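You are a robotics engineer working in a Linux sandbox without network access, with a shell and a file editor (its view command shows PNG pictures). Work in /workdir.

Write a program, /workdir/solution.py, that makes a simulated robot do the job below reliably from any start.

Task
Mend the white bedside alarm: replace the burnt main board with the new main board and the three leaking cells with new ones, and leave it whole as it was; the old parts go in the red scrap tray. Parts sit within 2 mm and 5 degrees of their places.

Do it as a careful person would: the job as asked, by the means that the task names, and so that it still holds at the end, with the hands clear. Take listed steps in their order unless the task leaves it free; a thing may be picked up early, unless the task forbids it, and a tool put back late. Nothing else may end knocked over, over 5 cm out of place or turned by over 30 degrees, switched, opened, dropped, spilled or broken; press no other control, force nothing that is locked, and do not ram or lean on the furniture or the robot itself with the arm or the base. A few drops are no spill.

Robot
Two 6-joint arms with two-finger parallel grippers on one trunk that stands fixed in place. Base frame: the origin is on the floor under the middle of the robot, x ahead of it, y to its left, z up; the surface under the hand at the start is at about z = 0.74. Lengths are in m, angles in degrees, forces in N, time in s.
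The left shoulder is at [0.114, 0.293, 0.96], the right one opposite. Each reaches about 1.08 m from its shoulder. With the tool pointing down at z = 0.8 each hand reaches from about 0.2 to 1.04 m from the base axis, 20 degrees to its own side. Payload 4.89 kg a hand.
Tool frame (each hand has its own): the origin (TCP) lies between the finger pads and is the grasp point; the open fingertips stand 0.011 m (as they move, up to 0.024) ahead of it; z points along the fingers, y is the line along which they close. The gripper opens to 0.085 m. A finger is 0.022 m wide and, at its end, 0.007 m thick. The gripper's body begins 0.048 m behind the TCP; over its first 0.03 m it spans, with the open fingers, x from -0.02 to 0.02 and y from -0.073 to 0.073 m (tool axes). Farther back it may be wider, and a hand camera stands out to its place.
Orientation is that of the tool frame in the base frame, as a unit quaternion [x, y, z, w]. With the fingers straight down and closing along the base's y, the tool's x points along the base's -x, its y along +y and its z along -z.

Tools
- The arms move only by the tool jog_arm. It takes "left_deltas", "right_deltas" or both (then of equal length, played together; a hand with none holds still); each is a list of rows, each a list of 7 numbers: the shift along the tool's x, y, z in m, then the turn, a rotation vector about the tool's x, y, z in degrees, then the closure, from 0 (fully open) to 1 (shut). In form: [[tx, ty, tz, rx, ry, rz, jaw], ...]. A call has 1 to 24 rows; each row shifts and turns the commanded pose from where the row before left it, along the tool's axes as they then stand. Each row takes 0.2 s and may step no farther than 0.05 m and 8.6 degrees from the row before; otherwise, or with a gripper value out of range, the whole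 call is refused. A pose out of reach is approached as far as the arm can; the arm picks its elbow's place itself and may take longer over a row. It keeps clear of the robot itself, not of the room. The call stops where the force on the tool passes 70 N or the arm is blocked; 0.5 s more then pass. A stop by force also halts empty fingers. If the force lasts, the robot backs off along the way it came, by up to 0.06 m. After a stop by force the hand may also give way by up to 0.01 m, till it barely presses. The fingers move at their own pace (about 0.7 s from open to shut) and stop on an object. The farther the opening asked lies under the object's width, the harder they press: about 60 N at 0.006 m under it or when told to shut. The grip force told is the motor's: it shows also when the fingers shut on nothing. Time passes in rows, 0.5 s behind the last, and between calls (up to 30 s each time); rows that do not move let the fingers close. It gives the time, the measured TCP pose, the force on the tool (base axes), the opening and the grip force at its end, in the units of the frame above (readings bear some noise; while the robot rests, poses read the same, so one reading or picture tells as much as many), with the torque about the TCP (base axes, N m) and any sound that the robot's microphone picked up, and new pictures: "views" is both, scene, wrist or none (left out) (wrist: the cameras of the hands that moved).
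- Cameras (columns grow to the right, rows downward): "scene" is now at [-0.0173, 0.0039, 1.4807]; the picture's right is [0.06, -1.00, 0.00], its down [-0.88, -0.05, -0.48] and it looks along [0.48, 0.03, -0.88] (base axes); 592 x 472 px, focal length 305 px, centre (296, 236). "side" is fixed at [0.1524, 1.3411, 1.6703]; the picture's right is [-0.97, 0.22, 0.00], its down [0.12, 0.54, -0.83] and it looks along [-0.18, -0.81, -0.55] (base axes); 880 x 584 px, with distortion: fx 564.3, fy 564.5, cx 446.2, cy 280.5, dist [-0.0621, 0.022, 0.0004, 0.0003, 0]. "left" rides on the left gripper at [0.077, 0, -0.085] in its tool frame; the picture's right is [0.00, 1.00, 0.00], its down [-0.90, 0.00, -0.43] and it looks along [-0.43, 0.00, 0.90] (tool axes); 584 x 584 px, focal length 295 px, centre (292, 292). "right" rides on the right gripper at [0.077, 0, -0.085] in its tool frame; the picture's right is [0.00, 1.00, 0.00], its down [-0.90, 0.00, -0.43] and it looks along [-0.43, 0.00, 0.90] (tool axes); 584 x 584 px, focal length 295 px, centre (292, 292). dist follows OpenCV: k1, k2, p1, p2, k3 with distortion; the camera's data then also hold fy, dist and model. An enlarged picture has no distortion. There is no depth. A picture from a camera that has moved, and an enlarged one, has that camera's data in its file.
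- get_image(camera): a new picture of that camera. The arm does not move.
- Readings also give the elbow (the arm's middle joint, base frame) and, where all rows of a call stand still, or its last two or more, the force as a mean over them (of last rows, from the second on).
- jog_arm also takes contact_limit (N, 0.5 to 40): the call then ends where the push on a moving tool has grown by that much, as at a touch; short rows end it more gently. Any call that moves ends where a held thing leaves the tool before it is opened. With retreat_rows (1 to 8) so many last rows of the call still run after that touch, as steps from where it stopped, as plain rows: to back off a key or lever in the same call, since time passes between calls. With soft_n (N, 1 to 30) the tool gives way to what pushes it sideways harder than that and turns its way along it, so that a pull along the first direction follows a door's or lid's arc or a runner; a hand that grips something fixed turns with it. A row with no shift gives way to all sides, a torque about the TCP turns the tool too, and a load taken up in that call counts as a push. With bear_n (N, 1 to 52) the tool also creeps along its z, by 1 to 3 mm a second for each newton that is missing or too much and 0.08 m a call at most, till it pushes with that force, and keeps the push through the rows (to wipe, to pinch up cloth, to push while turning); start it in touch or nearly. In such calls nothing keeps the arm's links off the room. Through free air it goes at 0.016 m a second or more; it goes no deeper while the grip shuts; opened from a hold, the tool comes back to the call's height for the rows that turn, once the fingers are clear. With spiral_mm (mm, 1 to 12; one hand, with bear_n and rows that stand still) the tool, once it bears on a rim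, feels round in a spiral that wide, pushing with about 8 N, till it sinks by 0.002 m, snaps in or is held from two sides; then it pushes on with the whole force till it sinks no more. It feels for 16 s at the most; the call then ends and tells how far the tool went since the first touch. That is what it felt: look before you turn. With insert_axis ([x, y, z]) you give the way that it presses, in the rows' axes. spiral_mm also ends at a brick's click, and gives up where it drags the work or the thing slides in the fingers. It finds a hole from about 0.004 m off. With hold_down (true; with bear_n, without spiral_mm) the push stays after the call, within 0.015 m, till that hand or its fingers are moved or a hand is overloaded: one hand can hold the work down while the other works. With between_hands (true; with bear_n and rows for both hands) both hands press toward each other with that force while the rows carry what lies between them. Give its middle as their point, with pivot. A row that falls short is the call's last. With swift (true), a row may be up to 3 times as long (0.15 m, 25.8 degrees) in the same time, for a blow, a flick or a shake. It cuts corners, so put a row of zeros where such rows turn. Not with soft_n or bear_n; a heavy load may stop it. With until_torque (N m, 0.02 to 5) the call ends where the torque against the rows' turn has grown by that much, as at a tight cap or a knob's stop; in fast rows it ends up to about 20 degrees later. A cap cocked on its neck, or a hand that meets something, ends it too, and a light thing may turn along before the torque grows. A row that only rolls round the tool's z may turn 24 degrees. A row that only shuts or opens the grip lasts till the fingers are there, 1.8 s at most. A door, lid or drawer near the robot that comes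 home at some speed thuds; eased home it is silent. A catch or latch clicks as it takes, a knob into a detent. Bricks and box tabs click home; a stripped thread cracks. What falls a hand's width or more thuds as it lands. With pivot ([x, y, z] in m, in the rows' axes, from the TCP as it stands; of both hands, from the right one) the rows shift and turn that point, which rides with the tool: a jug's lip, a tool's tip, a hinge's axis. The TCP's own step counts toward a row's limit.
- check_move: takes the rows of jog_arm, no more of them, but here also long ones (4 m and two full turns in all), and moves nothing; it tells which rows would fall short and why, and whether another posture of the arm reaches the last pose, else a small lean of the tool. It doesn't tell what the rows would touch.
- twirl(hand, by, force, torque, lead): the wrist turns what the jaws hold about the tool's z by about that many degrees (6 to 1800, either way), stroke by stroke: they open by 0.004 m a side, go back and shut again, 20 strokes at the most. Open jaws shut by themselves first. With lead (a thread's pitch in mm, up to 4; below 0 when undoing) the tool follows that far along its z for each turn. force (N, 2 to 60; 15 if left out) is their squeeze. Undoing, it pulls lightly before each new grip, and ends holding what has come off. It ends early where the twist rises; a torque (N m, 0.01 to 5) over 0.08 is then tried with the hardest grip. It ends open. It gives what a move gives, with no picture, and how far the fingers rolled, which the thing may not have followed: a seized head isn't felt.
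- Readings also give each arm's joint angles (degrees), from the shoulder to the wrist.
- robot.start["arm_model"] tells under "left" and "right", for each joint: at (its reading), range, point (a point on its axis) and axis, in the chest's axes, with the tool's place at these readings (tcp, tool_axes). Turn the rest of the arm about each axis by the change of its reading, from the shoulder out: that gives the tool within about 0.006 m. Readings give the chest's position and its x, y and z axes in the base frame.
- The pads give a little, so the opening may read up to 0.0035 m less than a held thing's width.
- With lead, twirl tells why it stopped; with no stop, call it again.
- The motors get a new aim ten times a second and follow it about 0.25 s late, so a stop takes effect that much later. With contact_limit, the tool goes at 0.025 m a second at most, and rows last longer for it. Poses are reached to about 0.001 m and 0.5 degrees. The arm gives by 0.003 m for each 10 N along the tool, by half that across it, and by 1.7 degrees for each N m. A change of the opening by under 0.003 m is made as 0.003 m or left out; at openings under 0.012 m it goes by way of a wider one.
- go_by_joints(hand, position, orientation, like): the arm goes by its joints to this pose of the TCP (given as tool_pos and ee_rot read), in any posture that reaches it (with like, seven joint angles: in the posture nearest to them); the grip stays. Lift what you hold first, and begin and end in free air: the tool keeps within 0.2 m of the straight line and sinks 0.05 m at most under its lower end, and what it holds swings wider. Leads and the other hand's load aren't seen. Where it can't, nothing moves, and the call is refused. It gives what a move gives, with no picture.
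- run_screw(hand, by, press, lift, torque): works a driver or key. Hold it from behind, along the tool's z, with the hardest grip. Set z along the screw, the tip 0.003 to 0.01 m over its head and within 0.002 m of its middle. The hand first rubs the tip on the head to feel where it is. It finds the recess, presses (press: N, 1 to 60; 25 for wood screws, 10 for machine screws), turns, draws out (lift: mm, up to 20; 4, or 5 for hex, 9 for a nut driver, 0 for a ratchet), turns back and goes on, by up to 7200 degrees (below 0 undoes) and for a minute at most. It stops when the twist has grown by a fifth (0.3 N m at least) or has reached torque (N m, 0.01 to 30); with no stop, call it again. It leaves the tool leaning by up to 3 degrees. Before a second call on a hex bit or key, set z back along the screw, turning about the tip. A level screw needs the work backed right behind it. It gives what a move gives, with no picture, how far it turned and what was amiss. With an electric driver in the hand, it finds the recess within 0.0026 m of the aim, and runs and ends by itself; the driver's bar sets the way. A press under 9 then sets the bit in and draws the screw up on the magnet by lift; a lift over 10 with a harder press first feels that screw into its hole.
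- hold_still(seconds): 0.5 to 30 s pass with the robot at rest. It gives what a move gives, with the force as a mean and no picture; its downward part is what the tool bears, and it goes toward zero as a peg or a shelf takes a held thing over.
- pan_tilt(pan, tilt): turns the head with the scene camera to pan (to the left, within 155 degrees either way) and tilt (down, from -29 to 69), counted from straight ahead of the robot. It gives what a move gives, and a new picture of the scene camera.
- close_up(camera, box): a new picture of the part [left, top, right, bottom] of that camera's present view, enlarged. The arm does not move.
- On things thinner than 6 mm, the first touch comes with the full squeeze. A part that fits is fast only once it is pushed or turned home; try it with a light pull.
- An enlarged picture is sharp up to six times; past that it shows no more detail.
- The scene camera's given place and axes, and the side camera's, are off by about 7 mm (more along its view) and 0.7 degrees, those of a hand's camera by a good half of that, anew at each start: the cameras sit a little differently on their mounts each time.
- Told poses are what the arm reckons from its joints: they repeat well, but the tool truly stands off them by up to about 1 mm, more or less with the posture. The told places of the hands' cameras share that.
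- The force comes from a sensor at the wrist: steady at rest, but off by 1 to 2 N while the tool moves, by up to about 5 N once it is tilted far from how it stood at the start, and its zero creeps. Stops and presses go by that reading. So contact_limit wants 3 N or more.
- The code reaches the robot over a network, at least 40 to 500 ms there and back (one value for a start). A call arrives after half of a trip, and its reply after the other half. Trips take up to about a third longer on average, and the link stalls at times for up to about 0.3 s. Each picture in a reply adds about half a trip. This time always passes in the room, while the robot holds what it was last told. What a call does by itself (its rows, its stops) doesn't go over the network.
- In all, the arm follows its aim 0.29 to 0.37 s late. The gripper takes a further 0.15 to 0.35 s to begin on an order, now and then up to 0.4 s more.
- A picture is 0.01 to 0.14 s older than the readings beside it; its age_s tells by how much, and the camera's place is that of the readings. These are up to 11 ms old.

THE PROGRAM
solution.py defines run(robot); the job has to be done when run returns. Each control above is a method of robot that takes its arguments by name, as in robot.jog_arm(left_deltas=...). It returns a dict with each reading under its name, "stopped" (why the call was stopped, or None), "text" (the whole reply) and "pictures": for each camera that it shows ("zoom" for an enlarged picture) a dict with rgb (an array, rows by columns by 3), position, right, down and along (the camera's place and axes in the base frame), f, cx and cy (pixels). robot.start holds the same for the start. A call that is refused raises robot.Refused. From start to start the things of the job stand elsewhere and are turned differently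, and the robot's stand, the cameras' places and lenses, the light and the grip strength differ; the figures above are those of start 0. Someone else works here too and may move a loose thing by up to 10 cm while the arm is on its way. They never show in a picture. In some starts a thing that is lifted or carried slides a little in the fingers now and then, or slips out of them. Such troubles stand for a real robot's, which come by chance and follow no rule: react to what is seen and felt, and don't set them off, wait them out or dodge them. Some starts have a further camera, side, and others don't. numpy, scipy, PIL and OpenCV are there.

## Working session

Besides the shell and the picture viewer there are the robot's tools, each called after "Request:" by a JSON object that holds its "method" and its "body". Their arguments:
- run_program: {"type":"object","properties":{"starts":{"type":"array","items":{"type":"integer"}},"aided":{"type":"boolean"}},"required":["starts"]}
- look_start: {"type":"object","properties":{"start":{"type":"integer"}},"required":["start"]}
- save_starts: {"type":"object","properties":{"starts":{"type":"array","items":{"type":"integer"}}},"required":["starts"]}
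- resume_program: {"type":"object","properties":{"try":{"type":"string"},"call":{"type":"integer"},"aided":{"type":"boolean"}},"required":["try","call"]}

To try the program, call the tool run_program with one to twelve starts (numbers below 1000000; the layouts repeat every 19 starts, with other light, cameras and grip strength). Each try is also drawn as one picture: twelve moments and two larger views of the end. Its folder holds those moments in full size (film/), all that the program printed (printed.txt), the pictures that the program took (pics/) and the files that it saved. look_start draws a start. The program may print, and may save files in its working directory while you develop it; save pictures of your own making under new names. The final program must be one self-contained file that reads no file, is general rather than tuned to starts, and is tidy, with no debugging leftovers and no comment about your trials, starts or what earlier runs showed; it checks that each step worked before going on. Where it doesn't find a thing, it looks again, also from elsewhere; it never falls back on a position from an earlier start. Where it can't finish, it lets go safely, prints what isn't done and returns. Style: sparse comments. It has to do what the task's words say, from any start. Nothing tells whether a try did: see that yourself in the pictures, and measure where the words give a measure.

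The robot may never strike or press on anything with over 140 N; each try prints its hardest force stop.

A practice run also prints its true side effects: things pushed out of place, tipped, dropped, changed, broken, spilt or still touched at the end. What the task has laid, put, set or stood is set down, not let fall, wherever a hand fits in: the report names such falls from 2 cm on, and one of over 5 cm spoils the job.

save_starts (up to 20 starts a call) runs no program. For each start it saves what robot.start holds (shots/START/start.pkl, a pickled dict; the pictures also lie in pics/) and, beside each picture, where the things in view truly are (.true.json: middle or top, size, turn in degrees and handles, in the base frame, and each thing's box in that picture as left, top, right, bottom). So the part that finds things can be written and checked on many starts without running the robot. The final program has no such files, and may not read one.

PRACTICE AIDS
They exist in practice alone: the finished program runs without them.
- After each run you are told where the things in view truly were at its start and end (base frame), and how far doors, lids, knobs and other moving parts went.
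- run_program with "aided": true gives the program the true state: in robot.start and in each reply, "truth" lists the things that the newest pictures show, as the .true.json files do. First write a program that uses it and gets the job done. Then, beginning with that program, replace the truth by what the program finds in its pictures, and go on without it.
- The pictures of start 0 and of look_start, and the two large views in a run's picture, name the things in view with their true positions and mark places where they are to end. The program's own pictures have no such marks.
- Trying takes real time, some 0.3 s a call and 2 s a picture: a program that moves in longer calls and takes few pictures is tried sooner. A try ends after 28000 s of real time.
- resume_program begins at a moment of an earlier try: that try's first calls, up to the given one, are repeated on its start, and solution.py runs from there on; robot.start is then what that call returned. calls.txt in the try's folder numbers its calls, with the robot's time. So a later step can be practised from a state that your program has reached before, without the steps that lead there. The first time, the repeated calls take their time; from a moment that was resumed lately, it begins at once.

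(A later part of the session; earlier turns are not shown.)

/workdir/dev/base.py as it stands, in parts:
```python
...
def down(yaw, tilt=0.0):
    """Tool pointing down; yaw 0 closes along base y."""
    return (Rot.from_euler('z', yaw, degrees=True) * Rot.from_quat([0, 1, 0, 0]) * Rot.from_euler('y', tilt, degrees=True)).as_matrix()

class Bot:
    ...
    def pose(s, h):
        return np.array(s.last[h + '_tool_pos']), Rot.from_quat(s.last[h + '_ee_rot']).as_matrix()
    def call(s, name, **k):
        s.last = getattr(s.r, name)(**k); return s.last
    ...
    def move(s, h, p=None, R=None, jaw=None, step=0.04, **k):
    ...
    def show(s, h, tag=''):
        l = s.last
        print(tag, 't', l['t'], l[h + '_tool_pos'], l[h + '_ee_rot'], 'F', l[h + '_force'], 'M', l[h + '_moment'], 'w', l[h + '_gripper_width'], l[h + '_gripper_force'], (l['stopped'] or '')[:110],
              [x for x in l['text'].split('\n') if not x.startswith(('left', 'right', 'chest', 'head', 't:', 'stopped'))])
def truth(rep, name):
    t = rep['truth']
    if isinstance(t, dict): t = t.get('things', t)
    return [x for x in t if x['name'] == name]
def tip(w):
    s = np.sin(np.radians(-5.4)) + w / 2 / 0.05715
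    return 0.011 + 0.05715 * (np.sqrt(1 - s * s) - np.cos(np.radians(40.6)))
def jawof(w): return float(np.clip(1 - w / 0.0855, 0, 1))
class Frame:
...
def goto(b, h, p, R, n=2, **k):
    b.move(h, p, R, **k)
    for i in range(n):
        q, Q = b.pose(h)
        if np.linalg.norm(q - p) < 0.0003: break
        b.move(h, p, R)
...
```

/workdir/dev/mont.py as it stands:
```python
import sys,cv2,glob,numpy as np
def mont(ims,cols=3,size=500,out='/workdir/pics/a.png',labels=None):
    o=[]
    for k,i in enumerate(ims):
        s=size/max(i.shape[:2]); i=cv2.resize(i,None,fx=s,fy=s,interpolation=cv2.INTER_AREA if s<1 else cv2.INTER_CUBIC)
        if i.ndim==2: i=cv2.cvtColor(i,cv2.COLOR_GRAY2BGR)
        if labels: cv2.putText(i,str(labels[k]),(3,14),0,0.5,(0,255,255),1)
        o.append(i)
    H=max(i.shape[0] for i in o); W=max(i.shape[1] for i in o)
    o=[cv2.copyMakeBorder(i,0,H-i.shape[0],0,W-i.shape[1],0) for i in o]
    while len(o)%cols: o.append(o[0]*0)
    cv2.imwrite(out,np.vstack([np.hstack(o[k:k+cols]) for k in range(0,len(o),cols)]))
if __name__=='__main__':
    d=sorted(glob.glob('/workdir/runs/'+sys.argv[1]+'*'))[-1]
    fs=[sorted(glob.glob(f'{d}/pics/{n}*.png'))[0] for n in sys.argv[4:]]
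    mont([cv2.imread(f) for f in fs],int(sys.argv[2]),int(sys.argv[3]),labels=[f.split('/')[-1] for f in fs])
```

Request:
{"method": "resume_program", "body": {"try": "runs/010_start0", "call": 189, "aided": true}}

```text
start 0: the program ran to its end; ended at 470 s after 137 calls; force stops 0; side effects: none; picture: runs/011_start0/film.png
truly, at the start (base frame, m): clock front case middle [0.393, 0.173, 0.759], turned -79.0 degrees; new main board middle [0.34, 0.033, 0.764], turned -90.0 degrees; clock back shell middle [0.391, 0.173, 0.775], turned -79.0 degrees; new cell middle [0.391, 0.005, 0.756], turned -144.0 degrees; new cell middle [0.265, -0.076, 0.756], turned 31.0 degrees; new cell middle [0.348, -0.213, 0.745], turned 40.0 degrees; battery bay lid middle [0.394, 0.159, 0.785], turned -79.0 degrees; red scrap tray top [0.49, -0.032, 0.755], turned -90.0 degrees; scrap tray middle [0.49, -0.032, 0.764], turned -90.0 degrees; leaflet middle [0.765, 0.066, 0.873], turned -82.0 degrees; project board middle [0.415, 0.173, 0.75], turned -90.0 degrees; teal t-shirt middle [0.594, 0.687, 0.776], its own corners (two of the hem, then the upper outer ends) [[0.539, 0.642, 0.741], [0.576, 0.758, 0.741], [0.517, 0.687, 0.744], [0.618, 0.607, 0.741]], the middle of its top edge [0.553, 0.607, 0.762], 14% lying open
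truly, at the end (base frame, m): clock front case middle [0.393, 0.178, 0.759], turned -79.0 degrees; new main board middle [0.387, 0.199, 0.767], turned -78.0 degrees; clock back shell middle [0.392, 0.178, 0.775], turned -79.0 degrees; new cell middle [0.394, 0.164, 0.784], turned -78.0 degrees; new cell middle [0.265, -0.076, 0.756], turned 31.0 degrees; new cell middle [0.399, 0.14, 0.784], turned -78.0 degrees; battery bay lid middle [0.394, 0.164, 0.785], turned -79.0 degrees; burnt main board middle [0.489, 0.006, 0.76], turned -79.0 degrees; leaking cell middle [0.489, -0.094, 0.76], turned -90.0 degrees; leaking cell middle [0.49, -0.062, 0.76], turned -90.0 degrees; leaking cell middle [0.491, -0.032, 0.76], turned -90.0 degrees; red scrap tray top [0.49, -0.033, 0.755], turned -90.0 degrees; scrap tray middle [0.49, -0.033, 0.764], turned -90.0 degrees; project board middle [0.415, 0.173, 0.75], turned -90.0 degrees; leaflet middle [0.765, 0.066, 0.873], turned -82.0 degrees; folded grey t-shirt middle [0.664, -0.391, 0.769], turned -89.0 degrees
.0, 0), ('new cell', [0.394, 0.163, 0.784], -79.0, 0), ('new cell', [0.265, -0.076, 0.756], 31.0, 1), ('new cell', [0.348, -0.213, 0.745], 40.0, 0), ('battery bay lid', [0.3, 0.119, 0.758], -79.0, 0), ('burnt main board', [0.489, 0.006, 0.76], -79.0, 0), ('leaking cell', [0.489, -0.094, 0.76], -90.0, 11), ('leaking cell', [0.489, -0.062, 0.76], -90.0, 6), ('leaking cell', [0.491, -0.032, 0.76], -90.0, 5)]
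cell 0.8142:[-0.1, -0.2, 0.2] | 0.8119:[-0.2, -0.5, 0.2] | 0.8112:[0.0, -0.5, 0.4] | 0.8095:[-0.6, -0.2, 1.3] | 0.8093:[-0.2, -0.4, 2.9] | 0.8084:[-0.6, -0.9, 6.1] | 0.8083:[-0.9, -1.7, 7.6] | 0.8050:[0.0, 1.8, 4.2]  snap | 0.8045:[-0.7, -1.4, 8.3] | 0.8045:[-1.3, -1.8, 10.1] | 0.8039:[-1.2, 0.0, 12.3] | 0.8039:[-1.8, -2.9, 14.9] | 0.8037:[-2.3, -1.0, 18.9] | 0.8036:[-2.9, -1.7, 21.2] | 0.8033:[-1.6, -2.3, 24.5] | 0.8030:[-1.7, -2.7, 27.3]
  TRUTH [('clock front case', [0.396, 0.177, 0.759], -79.0, 0), ('new main board', [0.39, 0.198, 0.767], -79.0, 0), ('clock back shell', [0.394, 0.176, 0.774], -80.0, 0), ('new cell', [0.396, 0.163, 0.784], -79.0, 0), ('new cell', [0.265, -0.076, 0.756], 31.0, 1), ('new cell', [0.401, 0.139, 0.784], -79.0, 0), ('battery bay lid', [0.3, 0.119, 0.758], -79.0, 0), ('burnt main board', [0.489, 0.006, 0.76], -79.0, 0), ('leaking cell', [0.489, -0.094, 0.76], -90.0, 11), ('leaking cell', [0.489, -0.062, 0.76], -90.0, 6), ('leaking cell', [0.491, -0.032, 0.76], -90.0, 5)]
lid 0.8137:[0.1, -0.5, 0.2] | 0.8122:[-0.1, -0.7, 1.7] | 0.8123:[-1.1, -1.6, 5.1] | 0.8122:[-0.9, -1.6, 7.1] | 0.8120:[0.3, -1.1, 8.8] | 0.8118:[-0.8, -0.2, 12.9] | 0.8117:[-0.9, -2.1, 15.8] | 0.8112:[-0.9, -2.6, 18.4] | 0.8023:[-0.1, -0.3, 1.9] | 0.8022:[-0.5, -0.9, 4.8] | 0.8021:[-1.3, -0.9, 7.3] | 0.8020:[-1.9, -0.2, 11.3] | 0.8020:[-2.1, -2.6, 13.7] | 0.8017:[-3.3, -1.9, 17.8] | 0.8008:[-1.0, -2.2, 19.0]  snap | 0.8008:[-3.2, -2.5, 22.8] | 0.8008:[-1.5, -2.6, 24.9] | 0.8008:[-2.4, -3.7, 29.2]
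  TRUTH [('clock front case', [0.393, 0.178, 0.759], -79.0, 0), ('new main board', [0.387, 0.199, 0.767], -78.0, 0), ('clock back shell', [0.392, 0.177, 0.774], -79.0, 0), ('new cell', [0.394, 0.164, 0.784], -78.0, 0), ('new cell', [0.265, -0.076, 0.756], 31.0, 1), ('new cell', [0.399, 0.14, 0.784], -78.0, 0), ('battery bay lid', [0.394, 0.164, 0.784], -79.0, 0), ('burnt main board', [0.489, 0.006, 0.76], -79.0, 0), ('leaking cell', [0.489, -0.094, 0.76], -90.0, 11), ('leaking cell', [0.49, -0.062, 0.76], -90.0, 5), ('leaking cell', [0.491, -0.032, 0.76], -90.0, 5)]
```

```bash
cd /workdir; d=$(ls -d runs/* | tail -1); grep -v TRUTH $d/printed.txt | head -3; python3 dev/mont.py 011 5 360 $(ls $d/pics | grep zoom.png | cut -c1-3 | tail -10)
```

```text
STOP stopped in row 3 (right hand): the held thing left the tool; the commanded pose is now the measured one
shell 0.7912:[0.0, -0.6, -0.1] | 0.7901:[0.1, -0.6, -0.4] | 0.7882:[-0.1, -0.3, 0.0] | 0.7872:[-0.1, -0.6, 0.2] | 0.7852:[0.3, -0.1, 0.8] | 0.7850:[0.3, -0.3, 2.9] | 0.7849:[-0.4, -0.8, 7.1] | 0.7848:[-0.9, -1.1, 9.4] | 0.7848:[-1.4, -0.4, 11.4] | 0.7847:[-2.3, -2.7, 15.4] | 0.7845:[-0.2, -0.8, 17.4] | 0.7843:[-2.2, -1.6, 19.4]  snap | 0.7843:[-0.7, -2.2, 24.2] | 0.7842:[-1.1, -2.5, 26.4] | 0.7841:[-1.9, -3.4, 30.4]
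cell 0.8130:[-0.1, -0.3, -0.4] | 0.8117:[0.3, -0.2, -0.1] | 0.8096:[0.6, -0.3, 0.6] | 0.8089:[0.2, -0.2, 1.4] | 0.8083:[-0.6, -0.2, 3.6] | 0.8076:[-0.8, -0.1, 5.2] | 0.8075:[-1.2, 1.0, 7.0] | 0.8039:[-0.4, 1.3, 3.5]  snap | 0.8039:[-1.2, 0.7, 7.0] | 0.8038:[-1.7, 0.2, 9.4] | 0.8038:[-2.2, -3.0, 14.2] | 0.8036:[-2.4, -1.2, 15.7] | 0.8032:[-2.5, -1.7, 17.5] | 0.8030:[-1.5, -2.9, 22.1] | 0.8030:[-1.9, -2.8, 24.8] | 0.8026:[-2.3, -3.4, 28.6]
```

View /workdir/pics/a.png

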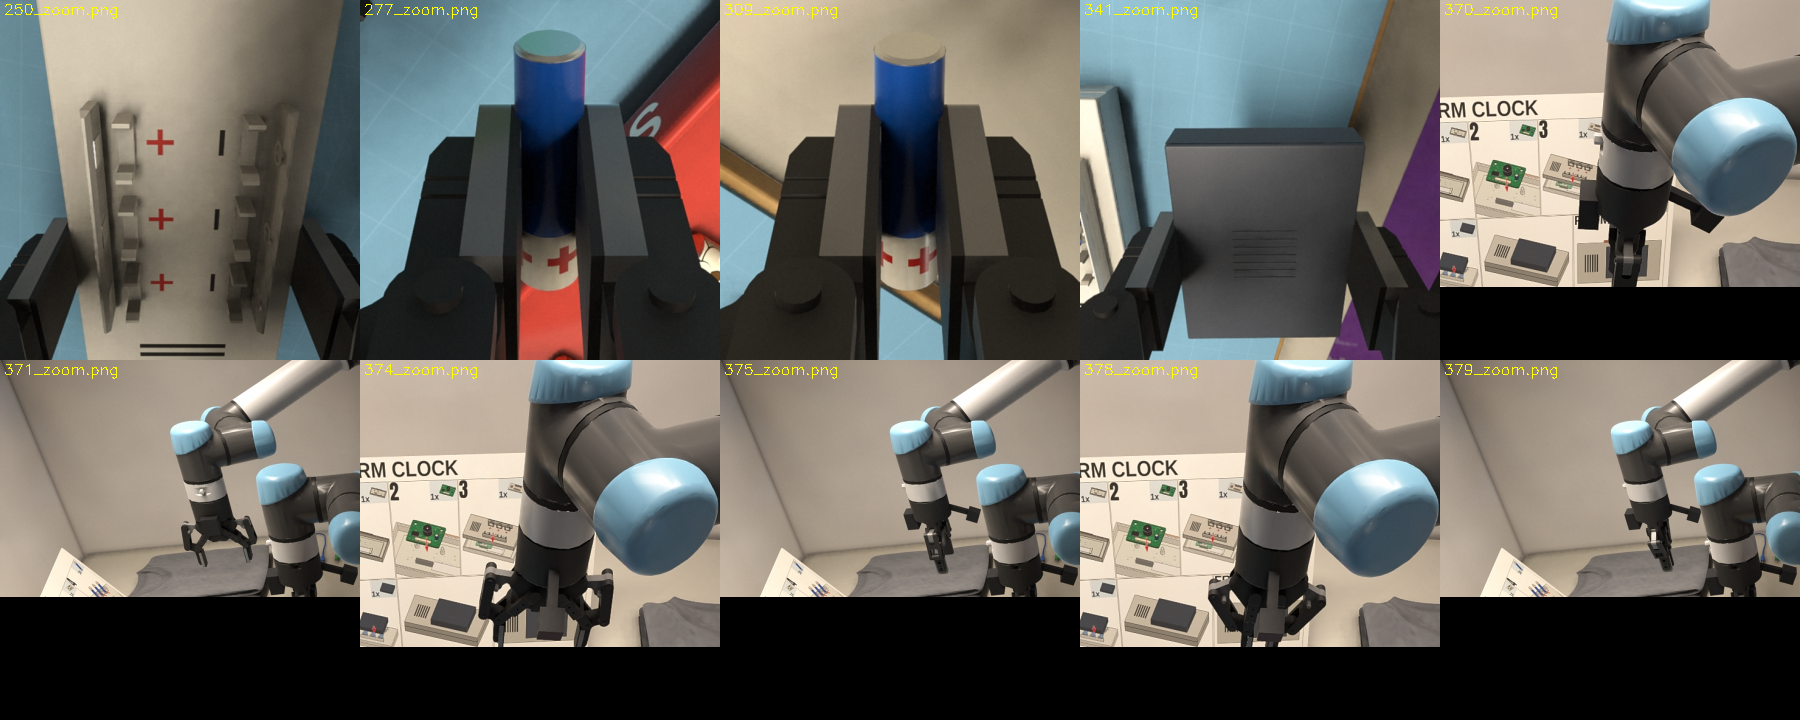

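```bash
cd /workdir
cat dev/base.py > solution.py; cat >> solution.py <<'E'
def run(robot):
    import pickle
    b = Bot(robot); out = []
    b.move('right', [0.45, -0.08, 0.98], down(90))
    RL = down(90, 65)
    for yaw, jaw in ((0, 0), (90, 0), (90, 0.8), (180, 0.8)):
        b.move('right', [0.45, -0.08, 0.95], down(yaw if yaw < 180 else 170), jaw=jaw)
        ax = RL @ np.array([-0.43, 0, 0.9])
        b.move('left', np.array([0.45, -0.08, 1.03]) - ax * 0.42 - RL @ np.array([0.077, 0, -0.085]), RL); b.show('left')
        r = robot.close_up(camera='left', box=[192, 192, 392, 392]); out.append((r['pictures']['zoom'], b.pose('right')))
    pickle.dump(out, open('grip.pkl', 'wb'))
E
```

```text
(no output)
```

Request:
{"method": "run_program", "body": {"starts": [0], "aided": true}}

```text
start 0: the program ran to its end; ended at 22 s after 13 calls; force stops 0; side effects: none; picture: runs/012_start0/film.png
truly, at the start (base frame, m): clock front case middle [0.393, 0.173, 0.759], turned -79.0 degrees; new main board middle [0.34, 0.033, 0.764], turned -90.0 degrees; clock back shell middle [0.391, 0.173, 0.775], turned -79.0 degrees; new cell middle [0.391, 0.005, 0.756], turned -144.0 degrees; new cell middle [0.265, -0.076, 0.756], turned 31.0 degrees; new cell middle [0.348, -0.213, 0.745], turned 40.0 degrees; battery bay lid middle [0.394, 0.159, 0.785], turned -79.0 degrees; red scrap tray top [0.49, -0.032, 0.755], turned -90.0 degrees; scrap tray middle [0.49, -0.032, 0.764], turned -90.0 degrees; leaflet middle [0.765, 0.066, 0.873], turned -82.0 degrees; project board middle [0.415, 0.173, 0.75], turned -90.0 degrees; teal t-shirt middle [0.594, 0.687, 0.776], its own corners (two of the hem, then the upper outer ends) [[0.539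, 0.642, 0.741], [0.576, 0.758, 0.741], [0.517, 0.687, 0.744], [0.618, 0.607, 0.741]], the middle of its top edge [0.553, 0.607, 0.762], 14% lying open
truly, at the end (base frame, m): clock front case middle [0.393, 0.173, 0.759], turned -79.0 degrees; new main board middle [0.34, 0.033, 0.764], turned -90.0 degrees; clock back shell middle [0.391, 0.173, 0.775], turned -79.0 degrees; new cell middle [0.391, 0.005, 0.756], turned -144.0 degrees; new cell middle [0.265, -0.076, 0.756], turned 31.0 degrees; new cell middle [0.348, -0.213, 0.745], turned 40.0 degrees; battery bay lid middle [0.394, 0.159, 0.785], turned -79.0 degrees; red scrap tray top [0.49, -0.032, 0.755], turned -90.0 degrees; scrap tray middle [0.49, -0.032, 0.764], turned -90.0 degrees; project board middle [0.415, 0.173, 0.75], turned -90.0 degrees; leaflet middle [0.765, 0.066, 0.873], turned -82.0 degrees; folded grey t-shirt middle [0.664, -0.391, 0.769], turned -89.0 degrees; folded grey t-shirt middle [0.681, -0.386, 0.749], turned -91.0 degrees; banana plug middle [0.454, -0.452, 0.746], turned 0.0 degrees; banana plug middle [0.416, -0.452, 0.746], turned 0.0 degrees; banana plug middle [0.374, -0.452, 0.746], turned 0.0 degrees
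 t 10.1 [0.4498, 0.1416, 1.2478] [0.598, -0.596, 0.379, 0.38] F [-1.9, 0.7, -1.1] M [-0.18, 0.02, 0.14] w 0.0853 0.1  []
 t 14.4 [0.4499, 0.1417, 1.2476] [0.598, -0.596, 0.379, 0.38] F [-1.4, 0.7, -0.9] M [-0.17, 0.04, 0.09] w 0.0853 0.0  []
 t 17.3 [0.4507, 0.142, 1.2475] [-0.594, 0.596, -0.384, -0.38] F [-0.3, 0.3, -0.8] M [-0.12, 0.11, -0.04] w 0.0853 0.0  []
 t 21.3 [0.4498, 0.1416, 1.2479] [-0.594, 0.599, -0.377, -0.382] F [-0.9, 0.4, -1.3] M [-0.19, 0.07, 0.03] w 0.0853 0.0  []
```

```bash
cd /workdir; python3 - <<'E'
import pickle,glob,cv2,numpy as np,sys
sys.path.insert(0,'dev'); from mont import mont
f=glob.glob('runs/012*/**/grip.pkl',recursive=True)[0]
out=pickle.load(open(f,'rb')); ims=[]
for k,(p,(t,R)) in enumerate(out[:3]):
    ax=0 if k==0 else 1
    s=np.arange(-0.12,0.12,0.0003); z=np.arange(-0.24,0.03,0.0003)
    S,Z=np.meshgrid(s,z); P=t+S[...,None]*R[:,ax]+Z[...,None]*R[:,2]-p['position']
    d=P@p['along']; u=p['cx']+p['f']*(P@p['right'])/d; v=p['cy']+p['f']*(P@p['down'])/d
    im=cv2.remap(p['rgb'][:,:,::-1].copy(),u.astype('f4'),v.astype('f4'),cv2.INTER_LINEAR)
    im=(255*(im/255.)**0.6).astype('u1')
    for a in np.arange(-0.1,0.11,0.02):
        x=int((a+0.12)/0.0003); cv2.line(im,(x,0),(x,899),(0,255,255),1); cv2.putText(im,'%d'%round(a*1000),(x,890),0,0.6,(0,0,255),2)
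    for a in np.arange(-0.22,0.03,0.02):
        y=int((a+0.24)/0.0003); cv2.line(im,(0,y),(799,y),(0,255,255),1); cv2.putText(im,'%d'%round(a*1000),(0,y),0,0.6,(0,0,255),2)
    ims.append(im)
mont(ims,3,680)
E
```

```text
(no output)
```

View /workdir/pics/a.png

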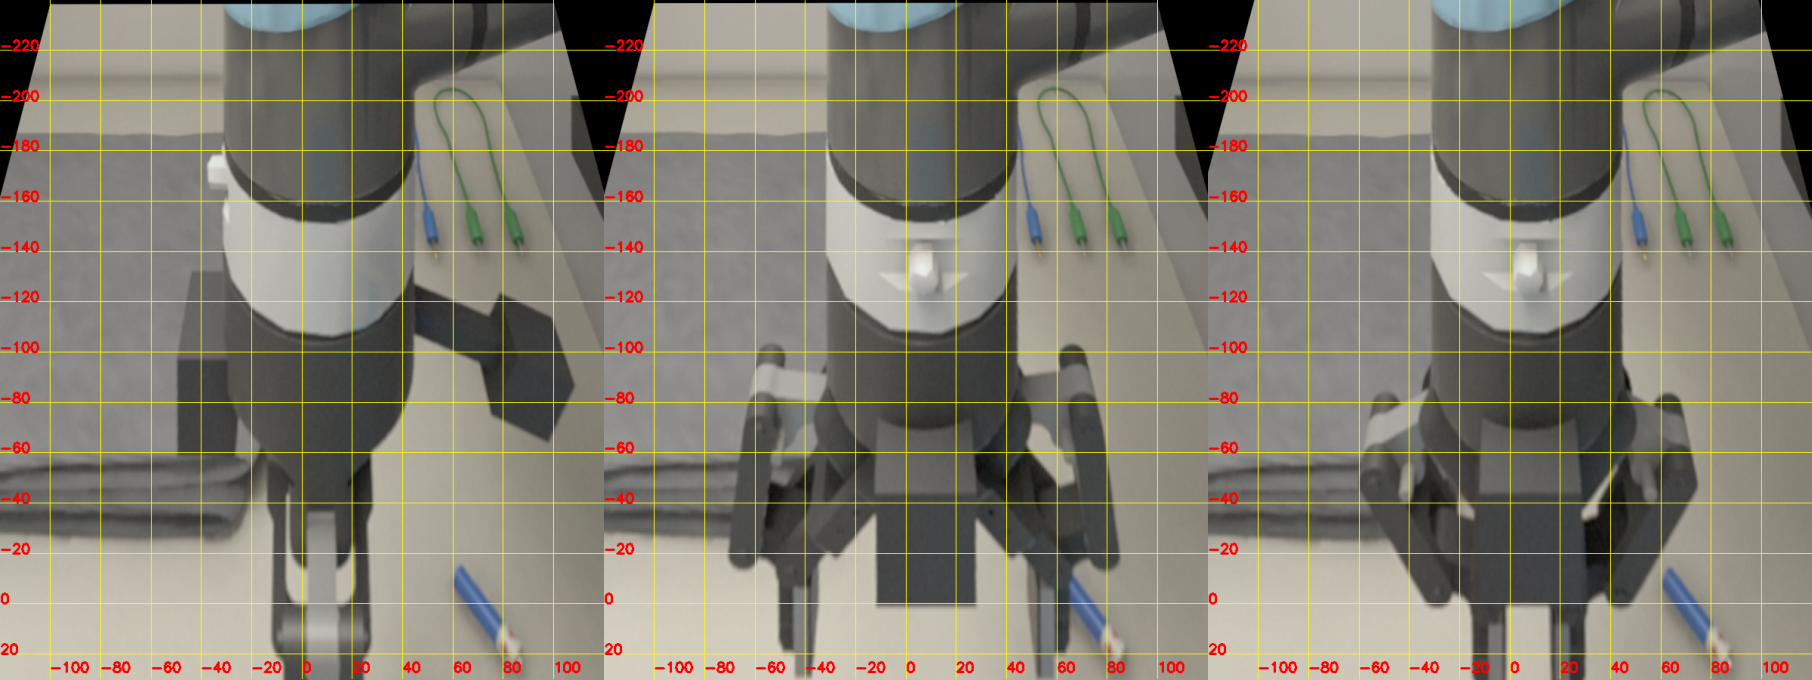

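```bash
cd /workdir
cat > dev/kin.py <<'E'
import numpy as np, pickle, json, glob
from scipy.spatial.transform import Rotation as Rot
from base import down, tip, Frame
def turn(a, t):
    K = np.array([[0, -a[2], a[1]], [a[2], 0, -a[0]], [-a[1], a[0], 0]])
    return np.eye(3) + np.sin(t) * K + (1 - np.cos(t)) * K @ K
class Arm:
    def __init__(s, start, h):
        m = start['arm_model'][h]; k = [0, 1, 3, 4, 5, 6]
        c = np.array(start['chest position']); A = np.array(start['chest axes']).T
        s.at = np.array(m['at'])[k]; s.rng = np.array(m['range'])[k]
        s.pt = np.array(m['point'])[k] @ A.T + c; s.ax = np.array(m['axis'])[k] @ A.T
        s.ax /= np.linalg.norm(s.ax, axis=1)[:, None]
        s.tcp = A @ m['tcp'] + c; s.R0 = A @ np.array(m['tool_axes']).T
    def fk(s, q):
        R = np.eye(3); t = np.zeros(3); P = []; Ax = []
        for i in range(6):
            P.append(R @ s.pt[i] + t); Ax.append(R @ s.ax[i])
            Ri = turn(s.ax[i], np.radians(q[i] - s.at[i]))
            t = t + R @ (s.pt[i] - Ri @ s.pt[i]); R = R @ Ri
        return R @ s.tcp + t, R @ s.R0, np.array(P), np.array(Ax)
    def ik(s, p, R, q=None):
        q = np.array(s.at if q is None else q, float)
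        for it in range(60):
            pp, RR, P, Ax = s.fk(q)
            e = np.r_[p - pp, 0.3 * Rot.from_matrix(R @ RR.T).as_rotvec()]
            if np.linalg.norm(e) < 2e-4: return q
            J = np.vstack([np.cross(Ax, pp - P).T, 0.3 * Ax.T])
            d = np.degrees(np.linalg.solve(J.T @ J + 1e-5 * np.eye(6), J.T @ e))
            q += d * min(1, 20 / np.abs(d).max())
        return None
def starts():
    for k in range(19):
        d = pickle.load(open(f'/workdir/shots/{k}/start.pkl', 'rb')); T = {}
        for f in glob.glob(f'/workdir/shots/{k}/pics/*.true.json'):
            for t in json.load(open(f))['things']: T[(t['name'], str(t.get('centre')))] = t
        yield k, d, list(T.values())
E
cd dev; python3 - <<'E'
from kin import *
np.set_printoptions(precision=0,suppress=True,linewidth=200)
for k,d,T in starts():
    L=Arm(d,'left'); Rr=Arm(d,'right')
    c=[t for t in T if t['name']=='clock back shell'][0]; C=Frame(*c['centre'][:2],c['yaw'])
    o=[]
    for R,u in ((down(C.yaw,-27),-0.082),(down(C.yaw+180,60),-0.045)):
        q=L.ik(C(u,0,0.758)-R[:,2]*0.0165,R); o.append(None if q is None else q[[2,4,5]].round())
    # +u end pinch: right pinches, left holds shell
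    R=down(C.yaw+180,-27); q=Rr.ik(C(0.082,0,0.758)-R[:,2]*0.0165,R); o.append(q[[2,4,5]].round())
    R=down(C.yaw,-27); q=L.ik(C(0.066,0,0.772)-R[:,2]*0.0165,R); o.append(q[[2,4,5]].round())
    e=[]
    for t in T:
        if t['name']=='new cell':
            q=Rr.ik(np.array(t['centre'])+[0,0,0.02],down(0)); e.append(None if q is None else round(q[2]))
    print(k,c['centre'][:2],c['yaw'],*o,e,L.pt[0].round(2)*100,Rr.pt[0]*100, d['chest position'][2])
E
```

```text
0 [0.391, 0.173] -79.0 [157.  63. -97.] [158.  36.  52.] [117.  65. -66.] [144.  65. -66.] [117, 140, 147] [ 6. 42. 96.] [  6. -42.  96.] 0.9601
1 [0.411, 0.159] -134.0 [ 122.   72. -139.] [111.  57.  22.] [125.  91.   2.] [ 132.   67. -124.] [127, 154, 138] [ 6. 42. 96.] [  6. -42.  96.] 0.9599
2 [0.38, 0.145] -57.0 [167.  66. -62.] [170.  30.  92.] [110.  63. -94.] [144.  73. -36.] [106, 117, 160] [ 6. 42. 96.] [  6. -42.  96.] 0.96
3 [0.45, 0.075] -128.0 [ 116.   67. -125.] [107.  47.  33.] [134.  82. -17.] [ 120.   64. -109.] [135, 144, 137] [ 6. 42. 96.] [  6. -42.  96.] 0.9599
4 [0.344, 0.077] -79.0 [159.  64. -74.] [163.  30.  83.] [134.  64. -74.] [140.  69. -48.] [126, 123, 153] [ 6. 42. 96.] [  6. -42.  96.] 0.9601
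5 [0.393, 0.15] -96.0 [ 146.   64. -108.] [144.  40.  44.] [126.  70. -47.] [140.  63. -82.] [148, 113, 148] [ 6. 42. 96.] [  6. -42.  96.] 0.9601
6 [0.517, 0.081] -106.0 [ 119.   64. -106.] [116.  36.  51.] [123.  69. -48.] [115.  63. -88.] [106, 119, 159] [ 6. 42. 96.] [  6. -42.  96.] 0.9599
7 [0.462, 0.171] -72.0 [149.  63. -84.] [152.  31.  74.] [105.  63. -79.] [135.  66. -60.] [143, 135, 161] [ 6. 42. 96.] [  6. -42.  96.] 0.9598
8 [0.412, 0.114] -67.0 [156.  65. -67.] [160.  30.  99.] [115.  63. -88.] [136.  70. -44.] [95, 104, 151] [ 6. 42. 96.] [  6. -42.  96.] 0.9599
9 [0.374, 0.033] -111.0 [ 135.   64. -103.] [133.  36.  53.] [146.  72. -40.] [128.  63. -81.] [157, 146, 159] [ 6. 42. 96.] [  6. -42.  96.] 0.9601
10 [0.501, 0.15] -122.0 [ 114.   68. -129.] [104.  49.  30.] [119.  80. -21.] [ 120.   65. -113.] [129, 114, 125] [ 6. 42. 96.] [  6. -42.  96.] 0.96
11 [0.524, 0.193] -109.0 [ 118.   67. -122.] [111.  45.  35.] [109.  74. -34.] [ 122.   64. -105.] [131, 94, 136] [ 6. 42. 96.] [  6. -42.  96.] 0.96
12 [0.386, 0.169] -134.0 [ 126.   72. -141.] [115.  58.  21.] [125.  92.   5.] [ 136.   67. -125.] [137, 160, 154] [ 6. 42. 96.] [  6. -42.  96.] 0.9599
13 [0.527, 0.15] -68.0 [140.  64. -74.] [144.  30.  98.] [ 95.  63. -88.] [124.  68. -54.] [144, 110, 154] [ 6. 42. 96.] [  6. -42.  96.] 0.96
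14 [0.447, 0.28] -98.0 [ 136.   68. -128.] [128.  50.  29.] [103.  73. -37.] [ 139.   64. -106.] [105, 139, 133] [ 6. 42. 96.] [  6. -42.  96.] 0.9599
15 [0.654, 0.209] -105.0 [  98.   66. -118.] [90. 42. 40.] [ 88.  71. -44.] [ 102.   64. -104.] [98, 110, 117] [ 6. 42. 96.] [  6. -42.  96.] 0.96
16 [0.427, 0.195] -60.0 [161.  64. -77.] [166.  31.  76.] [ 99.  63. -88.] [142.  69. -49.] [142, 131, 133] [ 6. 42. 96.] [  6. -42.  96.] 0.96
17 [0.54, 0.171] -104.0 [ 119.   65. -115.] [113.  41.  41.] [109.  71. -43.] [119.  63. -97.] [128, 98, 140] [ 6. 42. 96.] [  6. -42.  96.] 0.9599
18 [0.469, 0.219] -106.0 [ 129.   67. -125.] [122.  48.  32.] [111.  75. -33.] [ 132.   64. -105.] [101, 116, 125] [ 6. 42. 96.] [  6. -42.  96.] 0.9601
```

```bash
cd /workdir; cat dev/base.py > solution.py; cat >> solution.py <<'E'
def peak(b, h, d, n, stop=45):
    pk = 0
    for i in range(n):
        p, R = b.pose(h); j = b.jaw[h]
        l = b.call('jog_arm', **{h + '_deltas': [[*map(float, R.T @ [0, 0, d]), 0, 0, 0, j]] + [[0, 0, 0, 0, 0, 0, j]] * 2})
        if 'heard' in l['text']: return f'{pk:.1f}/{i}'
        pk = max(pk, abs(l[h + '_force'][2]))
        if pk > stop: break
    return f'FAIL {pk:.1f}'
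def run(robot):
    b = Bot(robot); c = truth(robot.start, 'clock back shell')[0]; C = Frame(*c['centre'][:2], c['yaw'])
    p, R = b.pose('right'); b.move('right', [0.45, -0.15, 1.0])
    RL = down(C.yaw + 180, 60)
    pl = C(-0.05, 0, 0.764) - RL[:, 2] * tip(0.07)
    b.move('left', pl + [0, 0, 0.15], down(C.yaw + 180 - 40, 20))
    b.move('left', pl - RL[:, 2] * 0.02 + [0, 0, 0.04], RL); goto(b, 'left', pl, RL, step=0.015)
    b.move('left', jaw=0.4); b.move('left', pl - [0, 0, 0.008]); o = [b.last['left_force'], b.last['left_gripper_force'], round(pl[2] - b.last['left_tool_pos'][2], 4)]
    RR = down(C.yaw + 180)
    b.move('right', C(0.014, 0, 0.87), RR, jaw=0.15); goto(b, 'right', C(0.014, 0, 0.80), RR, step=0.015); b.move('right', jaw=0.5)
    o.append('lid ' + peak(b, 'right', 0.001, 30))
    b.move('right', C(0.014, 0, 0.85), RR); b.move('right', C(0.014, -0.08, 0.85), RR); b.move('right', C(0.014, -0.08, 0.777), RR); b.move('right', jaw=0.15); b.move('right', C(0.014, -0.08, 0.85), RR)
    R = down(C.yaw + 90)
    b.move('right', C(0.038, 0, 0.85), R, jaw=jawof(0.016)); goto(b, 'right', C(0.038, 0, 0.8037), R, step=0.01); b.move('right', jaw=1.0)
    o.append('cell ' + peak(b, 'right', 0.001, 30))
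    b.move('right', C(0.038, 0, 0.812), R); o.append('in ' + peak(b, 'right', -0.001, 30))
    print(o, b.last['left_force'])
E
```

```text
(no output)
```

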